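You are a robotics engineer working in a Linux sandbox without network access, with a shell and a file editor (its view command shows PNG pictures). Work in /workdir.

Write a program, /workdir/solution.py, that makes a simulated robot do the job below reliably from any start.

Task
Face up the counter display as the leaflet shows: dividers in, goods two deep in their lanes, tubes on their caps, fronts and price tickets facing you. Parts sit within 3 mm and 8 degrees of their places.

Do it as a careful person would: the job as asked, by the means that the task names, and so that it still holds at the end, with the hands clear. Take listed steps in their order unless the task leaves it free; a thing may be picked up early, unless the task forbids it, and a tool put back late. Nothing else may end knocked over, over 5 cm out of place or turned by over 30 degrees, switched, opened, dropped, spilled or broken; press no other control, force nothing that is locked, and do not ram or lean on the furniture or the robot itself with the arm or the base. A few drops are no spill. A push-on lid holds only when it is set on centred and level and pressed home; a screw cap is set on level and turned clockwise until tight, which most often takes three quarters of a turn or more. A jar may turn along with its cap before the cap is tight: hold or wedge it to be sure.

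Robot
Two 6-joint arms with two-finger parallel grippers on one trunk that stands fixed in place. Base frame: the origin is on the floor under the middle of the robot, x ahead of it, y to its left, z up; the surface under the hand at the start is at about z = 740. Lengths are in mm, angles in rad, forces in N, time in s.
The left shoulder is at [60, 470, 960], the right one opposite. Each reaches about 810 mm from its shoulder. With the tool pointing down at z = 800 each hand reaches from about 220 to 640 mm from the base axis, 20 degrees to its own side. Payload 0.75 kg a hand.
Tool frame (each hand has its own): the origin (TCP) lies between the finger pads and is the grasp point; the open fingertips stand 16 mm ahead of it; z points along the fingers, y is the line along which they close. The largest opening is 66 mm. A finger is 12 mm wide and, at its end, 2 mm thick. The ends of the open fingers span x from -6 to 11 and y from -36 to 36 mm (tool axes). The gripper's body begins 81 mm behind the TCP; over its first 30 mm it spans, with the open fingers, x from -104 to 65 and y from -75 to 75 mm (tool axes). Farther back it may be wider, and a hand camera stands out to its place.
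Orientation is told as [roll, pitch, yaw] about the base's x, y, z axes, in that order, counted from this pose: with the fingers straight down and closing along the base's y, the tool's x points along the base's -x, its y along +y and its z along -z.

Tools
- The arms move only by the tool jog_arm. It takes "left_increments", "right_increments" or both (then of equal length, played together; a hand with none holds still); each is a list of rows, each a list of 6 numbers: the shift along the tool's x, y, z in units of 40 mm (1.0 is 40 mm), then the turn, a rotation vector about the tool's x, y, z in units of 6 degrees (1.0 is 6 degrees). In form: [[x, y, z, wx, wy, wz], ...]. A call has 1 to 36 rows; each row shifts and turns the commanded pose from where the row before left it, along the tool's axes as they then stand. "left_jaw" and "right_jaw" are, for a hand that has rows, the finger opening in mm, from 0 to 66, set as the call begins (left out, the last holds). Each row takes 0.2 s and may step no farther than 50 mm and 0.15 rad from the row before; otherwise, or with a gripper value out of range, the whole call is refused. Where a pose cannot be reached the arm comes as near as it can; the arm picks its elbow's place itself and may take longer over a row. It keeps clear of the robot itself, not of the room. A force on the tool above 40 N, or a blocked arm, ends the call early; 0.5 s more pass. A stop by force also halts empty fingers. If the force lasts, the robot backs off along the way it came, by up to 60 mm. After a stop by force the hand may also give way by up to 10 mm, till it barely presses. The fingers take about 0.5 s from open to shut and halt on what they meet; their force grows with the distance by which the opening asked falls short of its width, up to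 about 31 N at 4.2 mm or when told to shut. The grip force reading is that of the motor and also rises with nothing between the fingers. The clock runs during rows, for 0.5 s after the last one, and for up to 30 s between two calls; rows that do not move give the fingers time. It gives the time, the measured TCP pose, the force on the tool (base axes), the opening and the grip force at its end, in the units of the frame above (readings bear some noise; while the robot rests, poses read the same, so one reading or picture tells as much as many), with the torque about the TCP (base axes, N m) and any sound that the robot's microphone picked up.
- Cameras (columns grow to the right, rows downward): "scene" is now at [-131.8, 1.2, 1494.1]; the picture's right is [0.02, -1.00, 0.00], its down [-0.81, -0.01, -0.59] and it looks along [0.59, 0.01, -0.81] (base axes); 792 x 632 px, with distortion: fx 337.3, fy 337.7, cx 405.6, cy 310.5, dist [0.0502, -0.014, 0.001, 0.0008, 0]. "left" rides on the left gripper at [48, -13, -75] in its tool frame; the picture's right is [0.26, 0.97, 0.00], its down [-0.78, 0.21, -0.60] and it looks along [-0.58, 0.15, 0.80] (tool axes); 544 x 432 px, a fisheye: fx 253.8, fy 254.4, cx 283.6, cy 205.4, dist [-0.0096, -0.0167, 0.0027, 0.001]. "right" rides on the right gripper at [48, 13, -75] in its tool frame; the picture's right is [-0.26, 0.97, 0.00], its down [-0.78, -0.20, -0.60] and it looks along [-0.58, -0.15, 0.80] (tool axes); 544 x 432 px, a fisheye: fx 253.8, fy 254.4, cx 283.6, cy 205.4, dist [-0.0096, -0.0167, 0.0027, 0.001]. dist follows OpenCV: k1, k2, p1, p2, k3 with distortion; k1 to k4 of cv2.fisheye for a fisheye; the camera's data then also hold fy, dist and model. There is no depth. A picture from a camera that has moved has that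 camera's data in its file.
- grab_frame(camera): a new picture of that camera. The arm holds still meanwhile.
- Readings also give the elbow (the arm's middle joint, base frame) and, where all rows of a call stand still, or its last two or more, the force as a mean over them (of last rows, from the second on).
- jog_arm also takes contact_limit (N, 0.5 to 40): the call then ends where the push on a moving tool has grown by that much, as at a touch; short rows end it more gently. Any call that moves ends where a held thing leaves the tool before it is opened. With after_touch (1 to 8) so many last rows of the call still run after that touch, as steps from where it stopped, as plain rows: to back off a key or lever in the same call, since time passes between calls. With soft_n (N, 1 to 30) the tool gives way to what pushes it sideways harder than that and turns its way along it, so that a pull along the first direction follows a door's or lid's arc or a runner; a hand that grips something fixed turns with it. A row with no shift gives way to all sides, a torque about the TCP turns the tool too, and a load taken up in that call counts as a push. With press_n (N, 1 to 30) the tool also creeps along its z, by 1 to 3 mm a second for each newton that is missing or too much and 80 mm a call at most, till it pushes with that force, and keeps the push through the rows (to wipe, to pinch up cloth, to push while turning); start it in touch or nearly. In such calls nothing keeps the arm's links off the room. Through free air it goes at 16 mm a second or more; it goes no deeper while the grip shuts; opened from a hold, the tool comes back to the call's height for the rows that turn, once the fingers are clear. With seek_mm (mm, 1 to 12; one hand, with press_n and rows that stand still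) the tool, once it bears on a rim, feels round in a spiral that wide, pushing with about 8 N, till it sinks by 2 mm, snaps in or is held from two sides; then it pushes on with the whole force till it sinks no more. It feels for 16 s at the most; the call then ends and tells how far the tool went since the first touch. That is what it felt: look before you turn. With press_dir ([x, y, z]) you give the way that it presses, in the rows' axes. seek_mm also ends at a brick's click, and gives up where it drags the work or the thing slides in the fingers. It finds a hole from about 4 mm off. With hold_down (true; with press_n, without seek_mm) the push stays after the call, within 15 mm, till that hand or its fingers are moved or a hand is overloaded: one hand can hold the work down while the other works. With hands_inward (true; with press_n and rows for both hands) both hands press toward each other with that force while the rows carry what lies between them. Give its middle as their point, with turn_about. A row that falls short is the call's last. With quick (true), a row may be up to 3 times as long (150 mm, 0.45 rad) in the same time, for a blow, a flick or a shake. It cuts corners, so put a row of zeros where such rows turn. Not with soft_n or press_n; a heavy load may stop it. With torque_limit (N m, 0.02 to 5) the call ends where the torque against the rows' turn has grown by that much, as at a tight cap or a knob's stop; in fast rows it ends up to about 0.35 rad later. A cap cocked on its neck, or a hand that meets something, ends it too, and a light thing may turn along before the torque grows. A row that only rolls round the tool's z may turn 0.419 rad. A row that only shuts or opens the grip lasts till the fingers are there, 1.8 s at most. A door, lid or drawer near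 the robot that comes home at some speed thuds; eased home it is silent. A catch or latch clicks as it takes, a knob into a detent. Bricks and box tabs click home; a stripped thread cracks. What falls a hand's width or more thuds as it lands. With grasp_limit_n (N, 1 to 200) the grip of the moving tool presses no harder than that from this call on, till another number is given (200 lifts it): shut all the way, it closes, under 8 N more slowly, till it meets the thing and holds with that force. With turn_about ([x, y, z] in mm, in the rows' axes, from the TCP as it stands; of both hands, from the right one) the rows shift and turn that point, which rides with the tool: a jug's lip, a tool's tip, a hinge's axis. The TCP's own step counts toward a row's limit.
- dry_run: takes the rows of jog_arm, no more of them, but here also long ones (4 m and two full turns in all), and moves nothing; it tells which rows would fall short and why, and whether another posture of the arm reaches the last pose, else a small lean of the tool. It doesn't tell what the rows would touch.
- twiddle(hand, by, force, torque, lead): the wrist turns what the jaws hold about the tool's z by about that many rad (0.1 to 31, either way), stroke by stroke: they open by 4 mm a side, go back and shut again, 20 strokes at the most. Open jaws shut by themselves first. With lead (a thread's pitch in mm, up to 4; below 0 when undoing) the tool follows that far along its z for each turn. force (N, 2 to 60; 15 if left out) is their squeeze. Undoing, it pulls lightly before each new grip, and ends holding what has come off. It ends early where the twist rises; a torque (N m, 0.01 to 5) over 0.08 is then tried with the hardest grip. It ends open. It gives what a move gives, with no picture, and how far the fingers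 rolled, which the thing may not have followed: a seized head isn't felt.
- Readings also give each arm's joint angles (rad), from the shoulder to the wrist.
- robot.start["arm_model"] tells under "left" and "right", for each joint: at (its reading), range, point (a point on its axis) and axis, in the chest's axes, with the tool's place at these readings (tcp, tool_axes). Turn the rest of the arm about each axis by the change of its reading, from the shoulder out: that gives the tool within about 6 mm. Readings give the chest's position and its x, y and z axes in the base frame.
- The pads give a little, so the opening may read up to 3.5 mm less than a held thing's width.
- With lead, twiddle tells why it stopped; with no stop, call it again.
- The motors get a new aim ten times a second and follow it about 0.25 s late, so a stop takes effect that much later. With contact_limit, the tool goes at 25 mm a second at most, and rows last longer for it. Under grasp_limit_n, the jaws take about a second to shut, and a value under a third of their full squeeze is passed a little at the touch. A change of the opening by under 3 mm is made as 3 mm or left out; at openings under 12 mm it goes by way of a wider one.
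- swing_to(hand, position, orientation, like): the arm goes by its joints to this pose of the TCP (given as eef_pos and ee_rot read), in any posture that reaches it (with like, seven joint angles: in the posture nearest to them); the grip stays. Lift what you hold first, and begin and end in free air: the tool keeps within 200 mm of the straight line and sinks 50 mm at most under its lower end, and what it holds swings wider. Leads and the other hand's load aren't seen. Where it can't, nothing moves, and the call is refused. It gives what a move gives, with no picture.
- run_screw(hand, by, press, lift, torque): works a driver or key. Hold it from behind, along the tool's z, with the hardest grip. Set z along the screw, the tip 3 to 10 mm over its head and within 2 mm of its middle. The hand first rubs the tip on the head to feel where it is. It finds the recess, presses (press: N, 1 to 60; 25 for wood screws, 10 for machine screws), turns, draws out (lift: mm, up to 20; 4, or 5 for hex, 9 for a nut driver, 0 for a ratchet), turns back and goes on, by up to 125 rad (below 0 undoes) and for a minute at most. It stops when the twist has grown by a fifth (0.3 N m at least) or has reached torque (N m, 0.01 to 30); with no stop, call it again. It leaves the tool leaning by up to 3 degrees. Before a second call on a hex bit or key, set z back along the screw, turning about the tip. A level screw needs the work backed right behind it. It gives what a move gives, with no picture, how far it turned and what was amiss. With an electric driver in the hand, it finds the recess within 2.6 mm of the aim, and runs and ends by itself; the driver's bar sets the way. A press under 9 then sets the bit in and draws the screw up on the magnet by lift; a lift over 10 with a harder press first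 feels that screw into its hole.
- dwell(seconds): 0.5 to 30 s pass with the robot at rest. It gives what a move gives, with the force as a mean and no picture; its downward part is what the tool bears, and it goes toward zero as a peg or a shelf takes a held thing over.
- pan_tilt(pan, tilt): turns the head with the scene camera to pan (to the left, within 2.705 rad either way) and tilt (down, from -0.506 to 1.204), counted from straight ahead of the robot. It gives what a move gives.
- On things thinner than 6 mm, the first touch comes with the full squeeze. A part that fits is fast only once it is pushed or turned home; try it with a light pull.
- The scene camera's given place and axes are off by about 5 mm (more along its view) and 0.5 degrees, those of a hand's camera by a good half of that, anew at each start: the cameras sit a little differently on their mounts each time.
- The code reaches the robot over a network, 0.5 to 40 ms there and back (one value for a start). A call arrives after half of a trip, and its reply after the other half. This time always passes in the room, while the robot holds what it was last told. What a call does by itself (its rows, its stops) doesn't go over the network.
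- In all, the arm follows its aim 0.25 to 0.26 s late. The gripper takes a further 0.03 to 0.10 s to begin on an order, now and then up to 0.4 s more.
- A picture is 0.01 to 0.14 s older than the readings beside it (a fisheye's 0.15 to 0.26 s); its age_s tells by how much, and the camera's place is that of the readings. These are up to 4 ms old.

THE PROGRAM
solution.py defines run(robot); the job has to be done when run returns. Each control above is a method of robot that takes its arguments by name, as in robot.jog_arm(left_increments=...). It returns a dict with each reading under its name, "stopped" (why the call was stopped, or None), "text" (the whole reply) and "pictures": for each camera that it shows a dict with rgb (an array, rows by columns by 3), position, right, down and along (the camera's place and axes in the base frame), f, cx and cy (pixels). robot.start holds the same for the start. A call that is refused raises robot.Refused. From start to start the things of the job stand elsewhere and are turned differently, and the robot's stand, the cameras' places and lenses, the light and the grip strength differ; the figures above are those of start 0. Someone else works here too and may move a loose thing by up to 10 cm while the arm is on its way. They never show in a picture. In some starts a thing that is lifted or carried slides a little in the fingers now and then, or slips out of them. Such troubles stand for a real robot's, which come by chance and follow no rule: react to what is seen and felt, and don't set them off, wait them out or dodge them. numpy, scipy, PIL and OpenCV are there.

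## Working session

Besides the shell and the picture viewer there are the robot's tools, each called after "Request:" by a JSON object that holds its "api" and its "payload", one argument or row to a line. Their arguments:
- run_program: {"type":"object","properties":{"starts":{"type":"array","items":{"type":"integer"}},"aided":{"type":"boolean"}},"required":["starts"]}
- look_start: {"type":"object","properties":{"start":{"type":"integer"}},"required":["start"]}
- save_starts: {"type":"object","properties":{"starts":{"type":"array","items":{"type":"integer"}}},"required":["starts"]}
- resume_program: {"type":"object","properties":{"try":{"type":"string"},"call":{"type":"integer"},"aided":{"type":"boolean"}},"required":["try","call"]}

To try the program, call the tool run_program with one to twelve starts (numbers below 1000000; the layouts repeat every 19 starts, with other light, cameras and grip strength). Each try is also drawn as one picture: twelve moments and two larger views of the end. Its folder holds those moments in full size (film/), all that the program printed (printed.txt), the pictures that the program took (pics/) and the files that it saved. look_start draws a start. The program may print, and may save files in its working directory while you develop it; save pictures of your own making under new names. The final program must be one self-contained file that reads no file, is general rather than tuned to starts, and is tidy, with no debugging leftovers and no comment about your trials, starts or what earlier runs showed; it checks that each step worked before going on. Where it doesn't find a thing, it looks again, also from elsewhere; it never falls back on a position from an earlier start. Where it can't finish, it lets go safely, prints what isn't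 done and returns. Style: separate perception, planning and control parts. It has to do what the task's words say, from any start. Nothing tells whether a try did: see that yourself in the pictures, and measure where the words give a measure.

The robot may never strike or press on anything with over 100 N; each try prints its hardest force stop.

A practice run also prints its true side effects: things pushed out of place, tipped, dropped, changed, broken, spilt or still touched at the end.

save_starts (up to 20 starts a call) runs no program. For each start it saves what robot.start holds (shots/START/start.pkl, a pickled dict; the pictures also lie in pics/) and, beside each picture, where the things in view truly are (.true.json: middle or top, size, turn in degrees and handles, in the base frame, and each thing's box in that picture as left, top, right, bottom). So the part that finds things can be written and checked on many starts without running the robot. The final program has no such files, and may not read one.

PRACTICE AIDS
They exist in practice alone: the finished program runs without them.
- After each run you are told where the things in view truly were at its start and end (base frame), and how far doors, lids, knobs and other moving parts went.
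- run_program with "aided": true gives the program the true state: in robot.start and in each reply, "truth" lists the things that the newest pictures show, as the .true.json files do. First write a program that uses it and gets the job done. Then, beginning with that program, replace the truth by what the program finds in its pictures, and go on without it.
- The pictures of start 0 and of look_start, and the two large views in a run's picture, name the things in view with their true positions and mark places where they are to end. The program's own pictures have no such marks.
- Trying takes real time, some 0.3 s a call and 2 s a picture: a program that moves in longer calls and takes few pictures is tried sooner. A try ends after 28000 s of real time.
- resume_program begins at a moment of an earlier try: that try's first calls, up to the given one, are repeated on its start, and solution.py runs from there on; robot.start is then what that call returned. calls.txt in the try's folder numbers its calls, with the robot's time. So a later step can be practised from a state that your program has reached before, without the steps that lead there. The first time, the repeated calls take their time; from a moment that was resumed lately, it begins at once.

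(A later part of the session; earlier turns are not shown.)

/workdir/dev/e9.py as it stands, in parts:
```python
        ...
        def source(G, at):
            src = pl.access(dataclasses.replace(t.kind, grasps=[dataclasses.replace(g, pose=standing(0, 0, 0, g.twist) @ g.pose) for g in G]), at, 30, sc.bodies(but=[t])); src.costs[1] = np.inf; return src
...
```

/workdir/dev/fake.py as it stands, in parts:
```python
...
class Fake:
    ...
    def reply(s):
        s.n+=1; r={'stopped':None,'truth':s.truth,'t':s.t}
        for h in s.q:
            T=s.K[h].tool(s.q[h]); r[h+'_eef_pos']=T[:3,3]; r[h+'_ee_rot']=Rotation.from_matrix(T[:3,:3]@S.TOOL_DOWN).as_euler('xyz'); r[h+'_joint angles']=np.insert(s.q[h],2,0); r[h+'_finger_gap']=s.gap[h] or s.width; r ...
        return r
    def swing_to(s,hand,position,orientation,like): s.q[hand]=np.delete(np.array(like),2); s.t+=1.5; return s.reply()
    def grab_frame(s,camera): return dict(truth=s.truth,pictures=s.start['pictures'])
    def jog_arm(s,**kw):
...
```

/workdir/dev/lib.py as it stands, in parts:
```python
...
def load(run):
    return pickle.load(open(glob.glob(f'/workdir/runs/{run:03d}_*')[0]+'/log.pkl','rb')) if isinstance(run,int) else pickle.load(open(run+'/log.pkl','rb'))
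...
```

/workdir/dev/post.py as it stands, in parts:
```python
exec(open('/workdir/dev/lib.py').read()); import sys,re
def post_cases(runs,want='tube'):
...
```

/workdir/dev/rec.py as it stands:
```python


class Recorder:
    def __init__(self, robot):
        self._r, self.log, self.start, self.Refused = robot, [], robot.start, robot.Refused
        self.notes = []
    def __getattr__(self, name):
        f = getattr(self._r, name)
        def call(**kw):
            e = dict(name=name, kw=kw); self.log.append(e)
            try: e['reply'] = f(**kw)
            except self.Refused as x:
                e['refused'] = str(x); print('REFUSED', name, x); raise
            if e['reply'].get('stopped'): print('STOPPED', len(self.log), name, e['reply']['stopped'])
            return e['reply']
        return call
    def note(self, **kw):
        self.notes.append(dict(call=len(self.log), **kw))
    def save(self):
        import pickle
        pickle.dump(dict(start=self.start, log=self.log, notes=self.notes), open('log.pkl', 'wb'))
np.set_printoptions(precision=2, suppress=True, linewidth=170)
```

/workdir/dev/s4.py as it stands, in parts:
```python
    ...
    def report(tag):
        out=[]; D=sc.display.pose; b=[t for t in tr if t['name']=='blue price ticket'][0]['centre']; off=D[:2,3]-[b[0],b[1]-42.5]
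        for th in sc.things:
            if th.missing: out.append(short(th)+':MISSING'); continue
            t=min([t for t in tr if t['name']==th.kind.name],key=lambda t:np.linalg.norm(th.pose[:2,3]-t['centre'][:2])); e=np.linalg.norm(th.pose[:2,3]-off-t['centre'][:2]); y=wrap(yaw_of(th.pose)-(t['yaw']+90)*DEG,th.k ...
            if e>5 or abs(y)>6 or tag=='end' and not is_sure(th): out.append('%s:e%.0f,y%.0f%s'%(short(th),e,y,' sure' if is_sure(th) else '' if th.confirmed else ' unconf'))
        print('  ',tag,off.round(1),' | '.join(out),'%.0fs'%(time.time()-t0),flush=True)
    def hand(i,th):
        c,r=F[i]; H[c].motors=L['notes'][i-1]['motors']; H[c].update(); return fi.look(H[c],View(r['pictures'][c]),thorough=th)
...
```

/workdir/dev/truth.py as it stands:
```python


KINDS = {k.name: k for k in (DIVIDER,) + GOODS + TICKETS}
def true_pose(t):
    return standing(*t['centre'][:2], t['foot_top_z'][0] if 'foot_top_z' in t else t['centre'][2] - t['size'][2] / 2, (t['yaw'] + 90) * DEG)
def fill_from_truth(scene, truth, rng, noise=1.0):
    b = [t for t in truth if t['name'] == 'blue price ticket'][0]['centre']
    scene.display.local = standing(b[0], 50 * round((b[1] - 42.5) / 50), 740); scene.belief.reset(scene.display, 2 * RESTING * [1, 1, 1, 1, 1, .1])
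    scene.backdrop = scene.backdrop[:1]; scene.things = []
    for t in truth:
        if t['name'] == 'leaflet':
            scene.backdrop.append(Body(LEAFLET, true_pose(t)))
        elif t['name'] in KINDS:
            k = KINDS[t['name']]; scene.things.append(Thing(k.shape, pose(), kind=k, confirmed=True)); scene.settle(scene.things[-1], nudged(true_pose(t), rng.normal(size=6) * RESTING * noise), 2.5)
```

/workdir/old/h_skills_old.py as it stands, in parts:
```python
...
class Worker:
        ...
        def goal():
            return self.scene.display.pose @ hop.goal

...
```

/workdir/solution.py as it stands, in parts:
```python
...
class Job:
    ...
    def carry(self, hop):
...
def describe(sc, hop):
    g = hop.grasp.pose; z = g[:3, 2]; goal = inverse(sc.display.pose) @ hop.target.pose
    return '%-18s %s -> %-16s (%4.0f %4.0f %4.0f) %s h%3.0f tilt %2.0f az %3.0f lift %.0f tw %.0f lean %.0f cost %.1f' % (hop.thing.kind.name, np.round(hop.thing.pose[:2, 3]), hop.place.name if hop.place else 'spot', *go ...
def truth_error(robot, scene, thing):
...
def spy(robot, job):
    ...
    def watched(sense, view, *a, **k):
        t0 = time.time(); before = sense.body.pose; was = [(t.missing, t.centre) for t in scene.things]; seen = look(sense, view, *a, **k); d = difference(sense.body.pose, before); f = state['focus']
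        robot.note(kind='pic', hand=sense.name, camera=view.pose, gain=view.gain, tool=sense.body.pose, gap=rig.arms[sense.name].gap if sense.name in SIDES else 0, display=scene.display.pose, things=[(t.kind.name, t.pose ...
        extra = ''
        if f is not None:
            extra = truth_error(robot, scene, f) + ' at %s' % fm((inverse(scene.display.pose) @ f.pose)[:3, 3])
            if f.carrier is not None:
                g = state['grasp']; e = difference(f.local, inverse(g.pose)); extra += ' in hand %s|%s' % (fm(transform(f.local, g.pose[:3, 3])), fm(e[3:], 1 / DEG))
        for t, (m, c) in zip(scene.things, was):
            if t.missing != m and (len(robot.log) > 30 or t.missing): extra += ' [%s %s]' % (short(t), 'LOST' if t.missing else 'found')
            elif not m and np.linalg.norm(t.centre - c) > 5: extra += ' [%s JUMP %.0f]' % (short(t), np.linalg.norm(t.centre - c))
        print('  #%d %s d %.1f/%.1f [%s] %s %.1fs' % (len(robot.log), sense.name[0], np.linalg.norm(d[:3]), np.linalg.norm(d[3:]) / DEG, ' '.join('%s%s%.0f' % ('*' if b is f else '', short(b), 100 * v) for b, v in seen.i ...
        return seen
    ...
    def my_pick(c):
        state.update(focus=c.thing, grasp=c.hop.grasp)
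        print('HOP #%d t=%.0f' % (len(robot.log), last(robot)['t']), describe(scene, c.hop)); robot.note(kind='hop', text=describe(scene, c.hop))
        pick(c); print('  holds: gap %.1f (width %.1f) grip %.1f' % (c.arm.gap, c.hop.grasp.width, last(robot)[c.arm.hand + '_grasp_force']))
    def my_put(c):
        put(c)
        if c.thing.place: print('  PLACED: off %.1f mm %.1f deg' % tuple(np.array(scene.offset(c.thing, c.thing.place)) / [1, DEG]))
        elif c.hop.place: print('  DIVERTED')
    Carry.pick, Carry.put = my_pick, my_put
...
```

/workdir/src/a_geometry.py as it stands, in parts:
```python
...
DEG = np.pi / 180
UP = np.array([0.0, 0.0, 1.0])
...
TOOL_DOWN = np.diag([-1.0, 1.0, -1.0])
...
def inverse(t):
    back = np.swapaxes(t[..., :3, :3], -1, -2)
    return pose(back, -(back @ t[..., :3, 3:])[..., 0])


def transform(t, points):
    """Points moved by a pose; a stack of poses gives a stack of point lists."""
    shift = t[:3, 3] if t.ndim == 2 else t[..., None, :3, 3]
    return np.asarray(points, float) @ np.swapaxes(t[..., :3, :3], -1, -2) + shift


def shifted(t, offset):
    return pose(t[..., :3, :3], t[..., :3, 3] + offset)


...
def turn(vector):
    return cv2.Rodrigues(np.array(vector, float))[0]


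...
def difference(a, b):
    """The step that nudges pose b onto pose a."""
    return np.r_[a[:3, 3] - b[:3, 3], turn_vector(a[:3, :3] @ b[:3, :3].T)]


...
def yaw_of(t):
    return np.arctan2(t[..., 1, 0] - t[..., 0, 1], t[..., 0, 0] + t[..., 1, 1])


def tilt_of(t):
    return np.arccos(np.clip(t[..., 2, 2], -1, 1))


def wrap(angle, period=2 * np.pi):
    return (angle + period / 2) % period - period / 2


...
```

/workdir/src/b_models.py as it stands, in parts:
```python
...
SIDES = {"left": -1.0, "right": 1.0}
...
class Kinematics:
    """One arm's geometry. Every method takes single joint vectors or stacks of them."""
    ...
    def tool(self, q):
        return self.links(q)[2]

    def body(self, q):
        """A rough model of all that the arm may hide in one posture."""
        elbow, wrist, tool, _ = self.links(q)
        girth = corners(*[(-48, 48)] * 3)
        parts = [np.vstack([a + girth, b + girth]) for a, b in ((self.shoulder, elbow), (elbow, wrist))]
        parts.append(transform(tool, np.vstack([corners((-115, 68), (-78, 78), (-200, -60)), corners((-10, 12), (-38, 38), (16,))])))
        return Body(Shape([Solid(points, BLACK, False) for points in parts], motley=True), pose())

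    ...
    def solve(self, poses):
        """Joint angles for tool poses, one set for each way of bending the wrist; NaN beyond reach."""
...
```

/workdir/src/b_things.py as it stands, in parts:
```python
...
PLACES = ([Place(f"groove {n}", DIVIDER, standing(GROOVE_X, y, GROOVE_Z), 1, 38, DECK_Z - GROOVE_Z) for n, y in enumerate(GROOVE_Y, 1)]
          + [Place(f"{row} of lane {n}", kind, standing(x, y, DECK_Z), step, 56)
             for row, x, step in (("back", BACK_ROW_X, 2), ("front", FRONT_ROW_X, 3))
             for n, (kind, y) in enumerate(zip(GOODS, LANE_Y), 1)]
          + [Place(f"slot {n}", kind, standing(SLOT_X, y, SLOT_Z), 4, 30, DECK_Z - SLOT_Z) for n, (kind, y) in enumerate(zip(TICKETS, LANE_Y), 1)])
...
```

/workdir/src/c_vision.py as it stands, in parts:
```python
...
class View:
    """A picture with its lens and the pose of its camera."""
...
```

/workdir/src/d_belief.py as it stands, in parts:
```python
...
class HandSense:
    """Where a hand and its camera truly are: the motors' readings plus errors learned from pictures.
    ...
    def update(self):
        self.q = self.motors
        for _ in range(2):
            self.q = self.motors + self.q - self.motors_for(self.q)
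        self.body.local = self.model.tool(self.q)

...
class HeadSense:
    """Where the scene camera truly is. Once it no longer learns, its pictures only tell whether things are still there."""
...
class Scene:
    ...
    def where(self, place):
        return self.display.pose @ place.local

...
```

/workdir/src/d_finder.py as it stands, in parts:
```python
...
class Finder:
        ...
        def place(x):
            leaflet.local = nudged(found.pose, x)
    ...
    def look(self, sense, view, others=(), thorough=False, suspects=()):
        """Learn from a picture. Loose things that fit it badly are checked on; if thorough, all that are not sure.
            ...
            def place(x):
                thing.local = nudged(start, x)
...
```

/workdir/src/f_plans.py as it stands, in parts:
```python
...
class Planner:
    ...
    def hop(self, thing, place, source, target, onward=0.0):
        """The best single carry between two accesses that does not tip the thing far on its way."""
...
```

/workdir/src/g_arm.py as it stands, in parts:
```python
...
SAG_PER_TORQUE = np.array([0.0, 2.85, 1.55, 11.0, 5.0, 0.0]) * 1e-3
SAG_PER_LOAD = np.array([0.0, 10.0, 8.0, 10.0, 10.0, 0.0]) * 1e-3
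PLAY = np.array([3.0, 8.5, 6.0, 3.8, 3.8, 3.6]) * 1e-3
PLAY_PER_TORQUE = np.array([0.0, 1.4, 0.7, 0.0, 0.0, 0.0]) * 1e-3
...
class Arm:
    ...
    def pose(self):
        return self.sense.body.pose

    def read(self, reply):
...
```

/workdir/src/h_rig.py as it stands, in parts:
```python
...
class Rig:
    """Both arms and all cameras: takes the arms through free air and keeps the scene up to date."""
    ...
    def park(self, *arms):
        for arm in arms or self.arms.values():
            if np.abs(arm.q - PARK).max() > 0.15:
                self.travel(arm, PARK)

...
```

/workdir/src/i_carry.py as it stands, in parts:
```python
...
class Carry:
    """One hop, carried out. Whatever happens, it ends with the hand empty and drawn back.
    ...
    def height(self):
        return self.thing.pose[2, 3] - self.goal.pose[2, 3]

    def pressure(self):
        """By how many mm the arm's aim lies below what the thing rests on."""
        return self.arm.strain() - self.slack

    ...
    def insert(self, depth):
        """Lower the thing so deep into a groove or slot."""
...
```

```bash
cd /workdir && cat > dev/spy.py <<'EOF'


import time, traceback, builtins
SPY = open('spy.txt', 'w')
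MOST_CALLS = 1500
class Budget(BaseException): pass
def print(*a, loud=False):
    builtins.print(*a, file=SPY, flush=True)
    if loud or not str(a[0]).startswith(('  ', 'HOP')): builtins.print(*[str(x)[:700 if 'CRASH' in a else 150] for x in a])
def fm(v, k=1): return ' '.join('%.1f' % (x * k) for x in v)
def last(robot): return next((e['reply'] for e in robot.log[::-1] if 't' in e.get('reply', {})), robot.start)
def short(b): return ''.join(w[0] for w in b.kind.name.split()) if isinstance(b, Thing) else 'D'
def describe(sc, hop):
    g = hop.grasp.pose; z = g[:3, 2]; goal = inverse(sc.display.pose) @ hop.target.pose
    return '%-18s %s -> %-16s (%4.0f %4.0f %4.0f) %s h%3.0f tilt %2.0f az %3.0f lift %.0f tw %.0f lean %.0f cost %.1f' % (hop.thing.kind.name, np.round(hop.thing.pose[:2, 3]), hop.place.name if hop.place else 'spot', *goal[:2, 3], yaw_of(goal) / DEG, hop.source.arm.hand[0], g[2, 3], np.arccos(-z[2]) / DEG, np.arctan2(-g[0, 1], g[1, 1]) / DEG % 180, hop.source.lift, hop.source.twist / DEG, tilt_of(goal) / DEG, hop.cost)
def truth_of(robot, scene, thing):
    """true foot (display frame), yaw, tilt"""
    if 'truth' not in robot.start: return None
    b = [t for t in robot.start['truth'] if t['name'] == 'blue price ticket'][0]['centre']; origin = np.array([b[0], 50 * round((b[1] - 42.5) / 50), 740])
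    truth = next((e['reply']['truth'] for e in robot.log[::-1] if e['name'] == 'grab_frame' and 'truth' in e.get('reply', {})), [])
    mine = transform(inverse(scene.display.pose), thing.centre); tr = [t for t in truth if t['name'] == thing.kind.name]
    if not tr: return None
    t = min(tr, key=lambda t: np.linalg.norm(t['centre'] - origin - mine)); yaw = (t['yaw'] + 90) * DEG
    return t['centre'] - origin + 1.4 * thing.kind.round * np.array([np.cos(yaw), np.sin(yaw), 0]), yaw, t['tilt']
def truth_error(robot, scene, thing):
    t = truth_of(robot, scene, thing)
    if t is None: return ''
    local = inverse(scene.display.pose) @ thing.pose
    return 'err %s yaw %.1f tilt %s/%.1f' % (fm(transform(local, thing.shape.centre) - t[0]), wrap(yaw_of(local) - t[1], thing.kind.period) / DEG, t[2], tilt_of(thing.pose) / DEG)
def placed_text(robot, scene, thing):
    off = inverse(scene.where(thing.place)) @ thing.pose; t = truth_of(robot, scene, thing)
    text = 'believed %s %.0f/%.0f' % (fm(off[:3, 3]), wrap(yaw_of(off), thing.kind.period) / DEG, tilt_of(off) / DEG)
    if t: text += ' true %s %.0f/%s' % (fm(t[0] - transform(thing.place.local, thing.shape.centre)), wrap(t[1], thing.kind.period) / DEG, t[2])
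    return text
def spy(robot, job):
    rig, scene = job.rig, job.scene; look = rig.finder.look; state = dict(focus=None, troubles=0, hops=0)
    def watched(sense, view, *a, **k):
        if len(robot.log) > MOST_CALLS: raise Budget
        t0 = time.time(); before = sense.body.pose; was = [(t.missing, t.centre) for t in scene.things]; seen = look(sense, view, *a, **k); d = difference(sense.body.pose, before); f = state['focus']
        robot.note(kind='pic', hand=sense.name, camera=view.pose, gain=view.gain, tool=sense.body.pose, gap=rig.arms[sense.name].gap if sense.name in SIDES else 0, display=scene.display.pose, things=[(t.kind.name, t.pose, t.missing) for t in scene.things], seen={scene.things.index(b) if b in scene.things else -1: v for b, v in seen.items()})
        extra = ''
        if f is not None and sense.name != 'scene':
            extra = truth_error(robot, scene, f) + ' at %s' % fm((inverse(scene.display.pose) @ f.pose)[:3, 3])
            if f.carrier is not None:
                g = state['grasp']; e = difference(f.local, inverse(g.pose)); extra += ' in hand %s|%s' % (fm(transform(f.local, g.pose[:3, 3])), fm(e[3:], 1 / DEG))
        for t, (m, c) in zip(scene.things, was):
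            if t.missing != m and (len(robot.log) > 30 or t.missing): extra += ' [%s %s]' % (short(t), 'LOST' if t.missing else 'found')
            elif not m and np.linalg.norm(t.centre - c) > 5: extra += ' [%s JUMP %.0f]' % (short(t), np.linalg.norm(t.centre - c))
        print('  #%d %s d %.1f/%.1f [%s] %s %.1fs' % (len(robot.log), sense.name[0], np.linalg.norm(d[:3]), np.linalg.norm(d[3:]) / DEG, ' '.join('%s%s%.0f' % ('*' if b is f else '', short(b), 100 * v) for b, v in seen.items() if b is f or v < .5 or b is scene.display), extra, time.time() - t0))
        return seen
    rig.finder.look = watched
    run, pick, touch, check = Carry.run, Carry.pick, Carry.touch_down, Job.check
    def my_run(c):
        state.update(focus=c.thing, grasp=c.hop.grasp, hops=state['hops'] + 1)
        print('HOP #%d t=%.0f' % (len(robot.log), last(robot)['t']), describe(scene, c.hop)); robot.note(kind='hop', text=describe(scene, c.hop))
        try: run(c)
        except Trouble as e:
            print('  TROUBLE #%d' % len(robot.log), e); state['troubles'] += 1
            if state['troubles'] > 10: raise Budget
            raise
        finally: state['focus'] = None
        if c.thing.place: print('  PLACED', placed_text(robot, scene, c.thing))
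        elif c.hop.place: print('  DIVERTED')
    def my_pick(c):
        pick(c); print('  holds: gap %.1f (width %.1f) grip %.1f' % (c.arm.gap, c.hop.grasp.width, last(robot)[c.arm.hand + '_grasp_force']))
    def my_touch(c):
        n, p = len(robot.log), c.pressure(); touch(c); print('  touch: pressure %.1f -> %.1f in %d, height %.1f off %s' % (p, c.pressure(), len(robot.log) - n, c.height(), fm(c.thing.pose[:2, 3] - c.goal.pose[:2, 3])))
    def my_check(j, step):
        ok = check(j, step); print('  CHECK step', step, ok)
        for t in sorted([t for t in scene.things if t.place and (t.place.step == step or step == 4)], key=lambda t: PLACES.index(t.place)): print('   ', t.place.name, placed_text(robot, scene, t))
        return ok
    Carry.run, Carry.pick, Carry.touch_down, Job.check = my_run, my_pick, my_touch, my_check
    return state
_run, _init = run, Job.__init__
def run(robot):
    robot = Recorder(robot); t0 = time.time(); states = []
    def init(job, r): _init(job, r); states.append(spy(robot, job))
    Job.__init__ = init
    try: _run(robot)
    except Budget: print('BUDGET')
    except Exception: print('CRASH', traceback.format_exc()[-700:])
    finally:
        print('END calls %d hops %d t %.0f real %.0f cpu %.0f' % (len(robot.log), states[0]['hops'], last(robot)['t'], time.time() - t0, time.process_time())); robot.save()
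EOF
cat dev/fake.py; cat dev/s4.py
```

```text
import sys, pickle, json, time, numpy as np
sys.path.insert(0,'/workdir'); import solution as S
from scipy.spatial.transform import Rotation
class Fake:
    class Refused(Exception): pass
    def __init__(s, st):
        s.start=pickle.load(open(f'/workdir/shots/{st}/start.pkl','rb')); tr={}
        for c in ('scene','left','right'):
            for t in json.load(open(f'/workdir/shots/{st}/pics/000_{c}.true.json'))['things']: tr[(t['name'],*t['centre'])]=t
        s.start['truth']=s.truth=list(tr.values()); s.K={h:S.Kinematics(h) for h in S.SIDES}
        s.q={h:np.delete(np.array(s.start[h+'_joint angles']),2) for h in S.SIDES}; s.n=0; s.t=0; s.gap={h:66. for h in S.SIDES}
    def reply(s):
        s.n+=1; r={'stopped':None,'truth':s.truth,'t':s.t}
        for h in s.q:
            T=s.K[h].tool(s.q[h]); r[h+'_eef_pos']=T[:3,3]; r[h+'_ee_rot']=Rotation.from_matrix(T[:3,:3]@S.TOOL_DOWN).as_euler('xyz'); r[h+'_joint angles']=np.insert(s.q[h],2,0); r[h+'_finger_gap']=s.gap[h] or s.width; r[h+'_grasp_force']=0
        return r
    def swing_to(s,hand,position,orientation,like): s.q[hand]=np.delete(np.array(like),2); s.t+=1.5; return s.reply()
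    def grab_frame(s,camera): return dict(truth=s.truth,pictures=s.start['pictures'])
    def jog_arm(s,**kw):
        for h in s.q:
            s.gap[h]=kw.get(h+'_jaw',s.gap[h])
            for row in kw.get(h+'_increments',[]):
                row=np.array(row); T=s.K[h].tool(s.q[h])@S.pose(S.turn(row[3:]*6*S.DEG),row[:3]*40); o=s.K[h].solve(T); s.q[h]=o[np.argmin(np.abs(o-s.q[h]).max(1))]; s.t+=.2
        s.t+=.5
        return s.reply()
if __name__=='__main__':
    S.SAG_PER_TORQUE*=0; S.SAG_PER_LOAD*=0; S.Scene.observe=lambda s,*a,**k:{t:1 for t in s.things}; _p=S.Worker.pick
    def pick(s,arm,hop): f.width=hop.grasp.width; _p(s,arm,hop)
    S.Worker.pick=pick; t=time.time(); f=Fake(int(sys.argv[1])); S.run(f); print(f.n,'calls',f.t,'s sim',time.time()-t,'s')
exec(open('lib.py').read()); import sys
def short(b): return ''.join(w[0] for w in b.kind.name.split())
for s in map(int,sys.argv[1:]):
    L,F=frames(s); tr=F[0][1]['truth']; sc=Scene(); fi=Finder(sc); t0=time.time(); H={h:HandSense(h,sc.belief) for h in SIDES}
    for h in H: H[h].find_mount(L['start']['pictures'][h],read_pose(L['start'],h))
    head=HeadSense(F[0][1]['pictures']['scene'],sc.belief); sv=View(F[0][1]['pictures']['scene']); ok=fi.find_display(head,sv)
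    def report(tag):
        out=[]; D=sc.display.pose; b=[t for t in tr if t['name']=='blue price ticket'][0]['centre']; off=D[:2,3]-[b[0],b[1]-42.5]
        for th in sc.things:
            if th.missing: out.append(short(th)+':MISSING'); continue
            t=min([t for t in tr if t['name']==th.kind.name],key=lambda t:np.linalg.norm(th.pose[:2,3]-t['centre'][:2])); e=np.linalg.norm(th.pose[:2,3]-off-t['centre'][:2]); y=wrap(yaw_of(th.pose)-(t['yaw']+90)*DEG,th.kind.period)/DEG
            if e>5 or abs(y)>6 or tag=='end' and not is_sure(th): out.append('%s:e%.0f,y%.0f%s'%(short(th),e,y,' sure' if is_sure(th) else '' if th.confirmed else ' unconf'))
        print('  ',tag,off.round(1),' | '.join(out),'%.0fs'%(time.time()-t0),flush=True)
    def hand(i,th):
        c,r=F[i]; H[c].motors=L['notes'][i-1]['motors']; H[c].update(); return fi.look(H[c],View(r['pictures'][c]),thorough=th)
    print(s,ok,[round(hand(i,False).get(sc.display,0),2) for i in (1,5)]); fi.look(head,sv,thorough=True); report('scene')
    for i in (1,2,3,4,5,6,7,8): hand(i,True)
    report('end')
```

```bash
cd /workdir && cat > dev/fake.py <<'EOF'
import sys; exec(open('/workdir/dev/lib.py').read()); os.chdir('/tmp')
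exec(open('/workdir/dev/rec.py').read()); exec(open('/workdir/dev/spy.py').read())
SAG_PER_TORQUE*=0; SAG_PER_LOAD*=0; PLAY*=0; PLAY_PER_TORQUE*=0
class Fake:
    class Refused(Exception): pass
    def __init__(s, st, risk):
        s.start=pickle.load(open(f'/workdir/shots/{st}/start.pkl','rb')); tr={}; s.risk=risk; s.rng=np.random.default_rng(st)
        for c in ('scene','left','right'):
            for t in json.load(open(f'/workdir/shots/{st}/pics/000_{c}.true.json'))['things']: tr[(t['name'],*t['centre'])]=t
        s.truth=list(tr.values()); s.K={h:Kinematics(h) for h in SIDES}
        s.q={h:np.delete(np.array(s.start[h+'_joint angles']),2) for h in SIDES}; s.t=0; s.gap={h:66. for h in SIDES}; s.carry=None
    def reply(s,stop=None):
        r={'stopped':stop,'t':s.t,'text':''}
        for h in s.q:
            q=s.q[h]; T=s.K[h].tool(q); c=s.carry
            if c and c.arm.hand==h and c.thing.carrier and c.goal is not None and s.gap[h]==0:
                if s.key is not c.goal: s.key=c.goal; s.local=c.thing.local
                foot=(T@s.local)[:3,3]; d=c.goal.pose[2,3]-foot[2]
                if d>0 and np.linalg.norm(foot[:2]-c.goal.pose[:2,3])<30: T=shifted(T,d*UP); o=s.K[h].solve(T); q=o[np.argmin(np.abs(o-q).max(1))]
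            r[h+'_eef_pos']=T[:3,3]; r[h+'_ee_rot']=Rotation.from_matrix(T[:3,:3]@TOOL_DOWN).as_euler('xyz'); r[h+'_joint angles']=np.insert(q,2,0); r[h+'_finger_gap']=s.gap[h] or s.width; r[h+'_grasp_force']=0
        return r
    key=None
    def swing_to(s,hand,position,orientation,like): s.q[hand]=np.delete(np.array(like),2); s.t+=1.5; return s.reply()
    def jog_arm(s,**kw):
        stop=None
        for h in s.q:
            if kw.get(h+'_jaw')==0: s.width=s.carry.hop.grasp.width*(s.rng.random()>s.risk*3)
            s.gap[h]=kw.get(h+'_jaw',s.gap[h])
            for row in kw.get(h+'_increments',[]):
                row=np.array(row); T=s.K[h].tool(s.q[h])@pose(turn(row[3:]*6*DEG),row[:3]*40); o=s.K[h].solve(T); s.q[h]=o[np.argmin(np.abs(o-s.q[h]).max(1))]; s.t+=.2
            if h+'_increments' in kw and s.rng.random()<s.risk and s.carry:
                stop='fake stop'
                if s.gap[h]==0 and s.rng.random()<.3 and s.carry.goal is None: s.width=0; stop='left the tool'
        s.t+=.5
        return s.reply(stop)
def survey(rig):
    fill_from_truth(rig.scene,F.truth,rig.rng); rig.park(); rig.head=HeadSense(View(F.start['pictures']['scene']),rig.scene.belief)
def look(rig,sense,**k):
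    for t in rig.scene.things: t.confirmed=True
    return {t:1 for t in rig.scene.things}
Rig.survey,Rig.look=survey,look; HandSense.find_mount=lambda s,p,r:setattr(s,'mount',inverse(r)@View(p).pose)
_ci=Carry.__init__
def ci(c,*a): _ci(c,*a); F.carry=c
Carry.__init__=ci; Recorder.save=lambda s:None
F=Fake(int(sys.argv[1]),float(sys.argv[2]) if len(sys.argv)>2 else 0); SPY=open('/tmp/spy%s.txt'%sys.argv[1],'w'); run(F)
EOF
cd dev; ls ../shots | tr '\n' ' '; export OMP_NUM_THREADS=1 OPENBLAS_NUM_THREADS=1; (python fake.py 2 > /tmp/f2.txt 2>&1 & python fake.py 7 0.01 > /tmp/f7.txt 2>&1; wait); cat /tmp/f2.txt /tmp/f7.txt
```

```text
0 1 10 11 12 13 14 15 16 17 18 2 3 4 5 6 7 8 9 The display is faced up.
END calls 484 hops 25 t 1112 real 69 cpu 68
Trying anew, for the fingers did not close on the lane divider.
Trying anew, for the fingers did not close on the lane divider.
STOPPED 37 jog_arm fake stop
Trying anew, for the right arm was stopped: fake stop.
STOPPED 111 jog_arm fake stop
Trying anew, for the right arm was stopped: fake stop.
Trying anew, for the right arm finds no free way.
Trying anew, for the fingers did not close on the white tube.
STOPPED 650 jog_arm fake stop
Trying anew, for the right arm was stopped: fake stop.
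The display is faced up.
END calls 707 hops 39 t 1593 real 153 cpu 152
```

```bash
cd /workdir && ls && wc -l src/*.py && cat dev/bx.sh && cat dev/spy.py
```

```text
dev
old
pics
runs
shots
solution.py
src
start0
v
   267 src/a_geometry.py
   134 src/b_models.py
   262 src/b_things.py
   270 src/c_vision.py
   106 src/c_watch.py
   241 src/d_belief.py
   133 src/d_finder.py
   101 src/e_paths.py
   305 src/f_plans.py
   194 src/g_arm.py
   124 src/h_rig.py
   219 src/i_carry.py
    99 src/j_job.py
  2455 total
#!/bin/bash
cd /workdir; cat src/*.py dev/rec.py "${@/#/dev/}" > solution.py


import time, traceback, builtins
SPY = open('spy.txt', 'w')
MOST_CALLS = 1500
class Budget(BaseException): pass
def print(*a, loud=False):
    builtins.print(*a, file=SPY, flush=True)
    if loud or not str(a[0]).startswith(('  ', 'HOP')): builtins.print(*[str(x)[:700 if 'CRASH' in a else 150] for x in a])
def fm(v, k=1): return ' '.join('%.1f' % (x * k) for x in v)
def last(robot): return next((e['reply'] for e in robot.log[::-1] if 't' in e.get('reply', {})), robot.start)
def short(b): return ''.join(w[0] for w in b.kind.name.split()) if isinstance(b, Thing) else 'D'
def describe(sc, hop):
    g = hop.grasp.pose; z = g[:3, 2]; goal = inverse(sc.display.pose) @ hop.target.pose
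    return '%-18s %s -> %-16s (%4.0f %4.0f %4.0f) %s h%3.0f tilt %2.0f az %3.0f lift %.0f tw %.0f lean %.0f cost %.1f' % (hop.thing.kind.name, np.round(hop.thing.pose[:2, 3]), hop.place.name if hop.place else 'spot', *goal[:2, 3], yaw_of(goal) / DEG, hop.source.arm.hand[0], g[2, 3], np.arccos(-z[2]) / DEG, np.arctan2(-g[0, 1], g[1, 1]) / DEG % 180, hop.source.lift, hop.source.twist / DEG, tilt_of(goal) / DEG, hop.cost)
def truth_of(robot, scene, thing):
    """true foot (display frame), yaw, tilt"""
    if 'truth' not in robot.start: return None
    b = [t for t in robot.start['truth'] if t['name'] == 'blue price ticket'][0]['centre']; origin = np.array([b[0], 50 * round((b[1] - 42.5) / 50), 740])
    truth = next((e['reply']['truth'] for e in robot.log[::-1] if e['name'] == 'grab_frame' and 'truth' in e.get('reply', {})), [])
    mine = transform(inverse(scene.display.pose), thing.centre); tr = [t for t in truth if t['name'] == thing.kind.name]
    if not tr: return None
    t = min(tr, key=lambda t: np.linalg.norm(t['centre'] - origin - mine)); yaw = (t['yaw'] + 90) * DEG
    return t['centre'] - origin + 1.4 * thing.kind.round * np.array([np.cos(yaw), np.sin(yaw), 0]), yaw, t['tilt']
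def truth_error(robot, scene, thing):
    t = truth_of(robot, scene, thing)
    if t is None: return ''
    local = inverse(scene.display.pose) @ thing.pose
    return 'err %s yaw %.1f tilt %s/%.1f' % (fm(transform(local, thing.shape.centre) - t[0]), wrap(yaw_of(local) - t[1], thing.kind.period) / DEG, t[2], tilt_of(thing.pose) / DEG)
def placed_text(robot, scene, thing):
    off = inverse(scene.where(thing.place)) @ thing.pose; t = truth_of(robot, scene, thing)
    text = 'believed %s %.0f/%.0f' % (fm(off[:3, 3]), wrap(yaw_of(off), thing.kind.period) / DEG, tilt_of(off) / DEG)
    if t: text += ' true %s %.0f/%s' % (fm(t[0] - transform(thing.place.local, thing.shape.centre)), wrap(t[1], thing.kind.period) / DEG, t[2])
    return text
def spy(robot, job):
    rig, scene = job.rig, job.scene; look = rig.finder.look; state = dict(focus=None, troubles=0, hops=0)
    def watched(sense, view, *a, **k):
        if len(robot.log) > MOST_CALLS: raise Budget
        t0 = time.time(); before = sense.body.pose; was = [(t.missing, t.centre) for t in scene.things]; seen = look(sense, view, *a, **k); d = difference(sense.body.pose, before); f = state['focus']
        robot.note(kind='pic', hand=sense.name, camera=view.pose, gain=view.gain, tool=sense.body.pose, gap=rig.arms[sense.name].gap if sense.name in SIDES else 0, display=scene.display.pose, things=[(t.kind.name, t.pose, t.missing) for t in scene.things], seen={scene.things.index(b) if b in scene.things else -1: v for b, v in seen.items()})
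        extra = ''
        if f is not None and sense.name != 'scene':
            extra = truth_error(robot, scene, f) + ' at %s' % fm((inverse(scene.display.pose) @ f.pose)[:3, 3])
            if f.carrier is not None:
                g = state['grasp']; e = difference(f.local, inverse(g.pose)); extra += ' in hand %s|%s' % (fm(transform(f.local, g.pose[:3, 3])), fm(e[3:], 1 / DEG))
        for t, (m, c) in zip(scene.things, was):
            if t.missing != m and (len(robot.log) > 30 or t.missing): extra += ' [%s %s]' % (short(t), 'LOST' if t.missing else 'found')
            elif not m and np.linalg.norm(t.centre - c) > 5: extra += ' [%s JUMP %.0f]' % (short(t), np.linalg.norm(t.centre - c))
        print('  #%d %s d %.1f/%.1f [%s] %s %.1fs' % (len(robot.log), sense.name[0], np.linalg.norm(d[:3]), np.linalg.norm(d[3:]) / DEG, ' '.join('%s%s%.0f' % ('*' if b is f else '', short(b), 100 * v) for b, v in seen.items() if b is f or v < .5 or b is scene.display), extra, time.time() - t0))
        return seen
    rig.finder.look = watched
    run, pick, touch, check = Carry.run, Carry.pick, Carry.touch_down, Job.check
    def my_run(c):
        state.update(focus=c.thing, grasp=c.hop.grasp, hops=state['hops'] + 1)
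        print('HOP #%d t=%.0f' % (len(robot.log), last(robot)['t']), describe(scene, c.hop)); robot.note(kind='hop', text=describe(scene, c.hop))
        try: run(c)
        except Trouble as e:
            print('  TROUBLE #%d' % len(robot.log), e); state['troubles'] += 1
            if state['troubles'] > 10: raise Budget
            raise
        finally: state['focus'] = None
        if c.thing.place: print('  PLACED', placed_text(robot, scene, c.thing))
        elif c.hop.place: print('  DIVERTED')
    def my_pick(c):
        pick(c); print('  holds: gap %.1f (width %.1f) grip %.1f' % (c.arm.gap, c.hop.grasp.width, last(robot)[c.arm.hand + '_grasp_force']))
    def my_touch(c):
        n, p = len(robot.log), c.pressure(); touch(c); print('  touch: pressure %.1f -> %.1f in %d, height %.1f off %s' % (p, c.pressure(), len(robot.log) - n, c.height(), fm(c.thing.pose[:2, 3] - c.goal.pose[:2, 3])))
    def my_check(j, step):
        ok = check(j, step); print('  CHECK step', step, ok)
        for t in sorted([t for t in scene.things if t.place and (t.place.step == step or step == 4)], key=lambda t: PLACES.index(t.place)): print('   ', t.place.name, placed_text(robot, scene, t))
        return ok
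    Carry.run, Carry.pick, Carry.touch_down, Job.check = my_run, my_pick, my_touch, my_check
    return state
_run, _init = run, Job.__init__
def run(robot):
    robot = Recorder(robot); t0 = time.time(); states = []
    def init(job, r): _init(job, r); states.append(spy(robot, job))
    Job.__init__ = init
    try: _run(robot)
    except Budget: print('BUDGET')
    except Exception: print('CRASH', traceback.format_exc()[-700:])
    finally:
        print('END calls %d hops %d t %.0f real %.0f cpu %.0f' % (len(robot.log), states[0]['hops'], last(robot)['t'], time.time() - t0, time.process_time())); robot.save()
```

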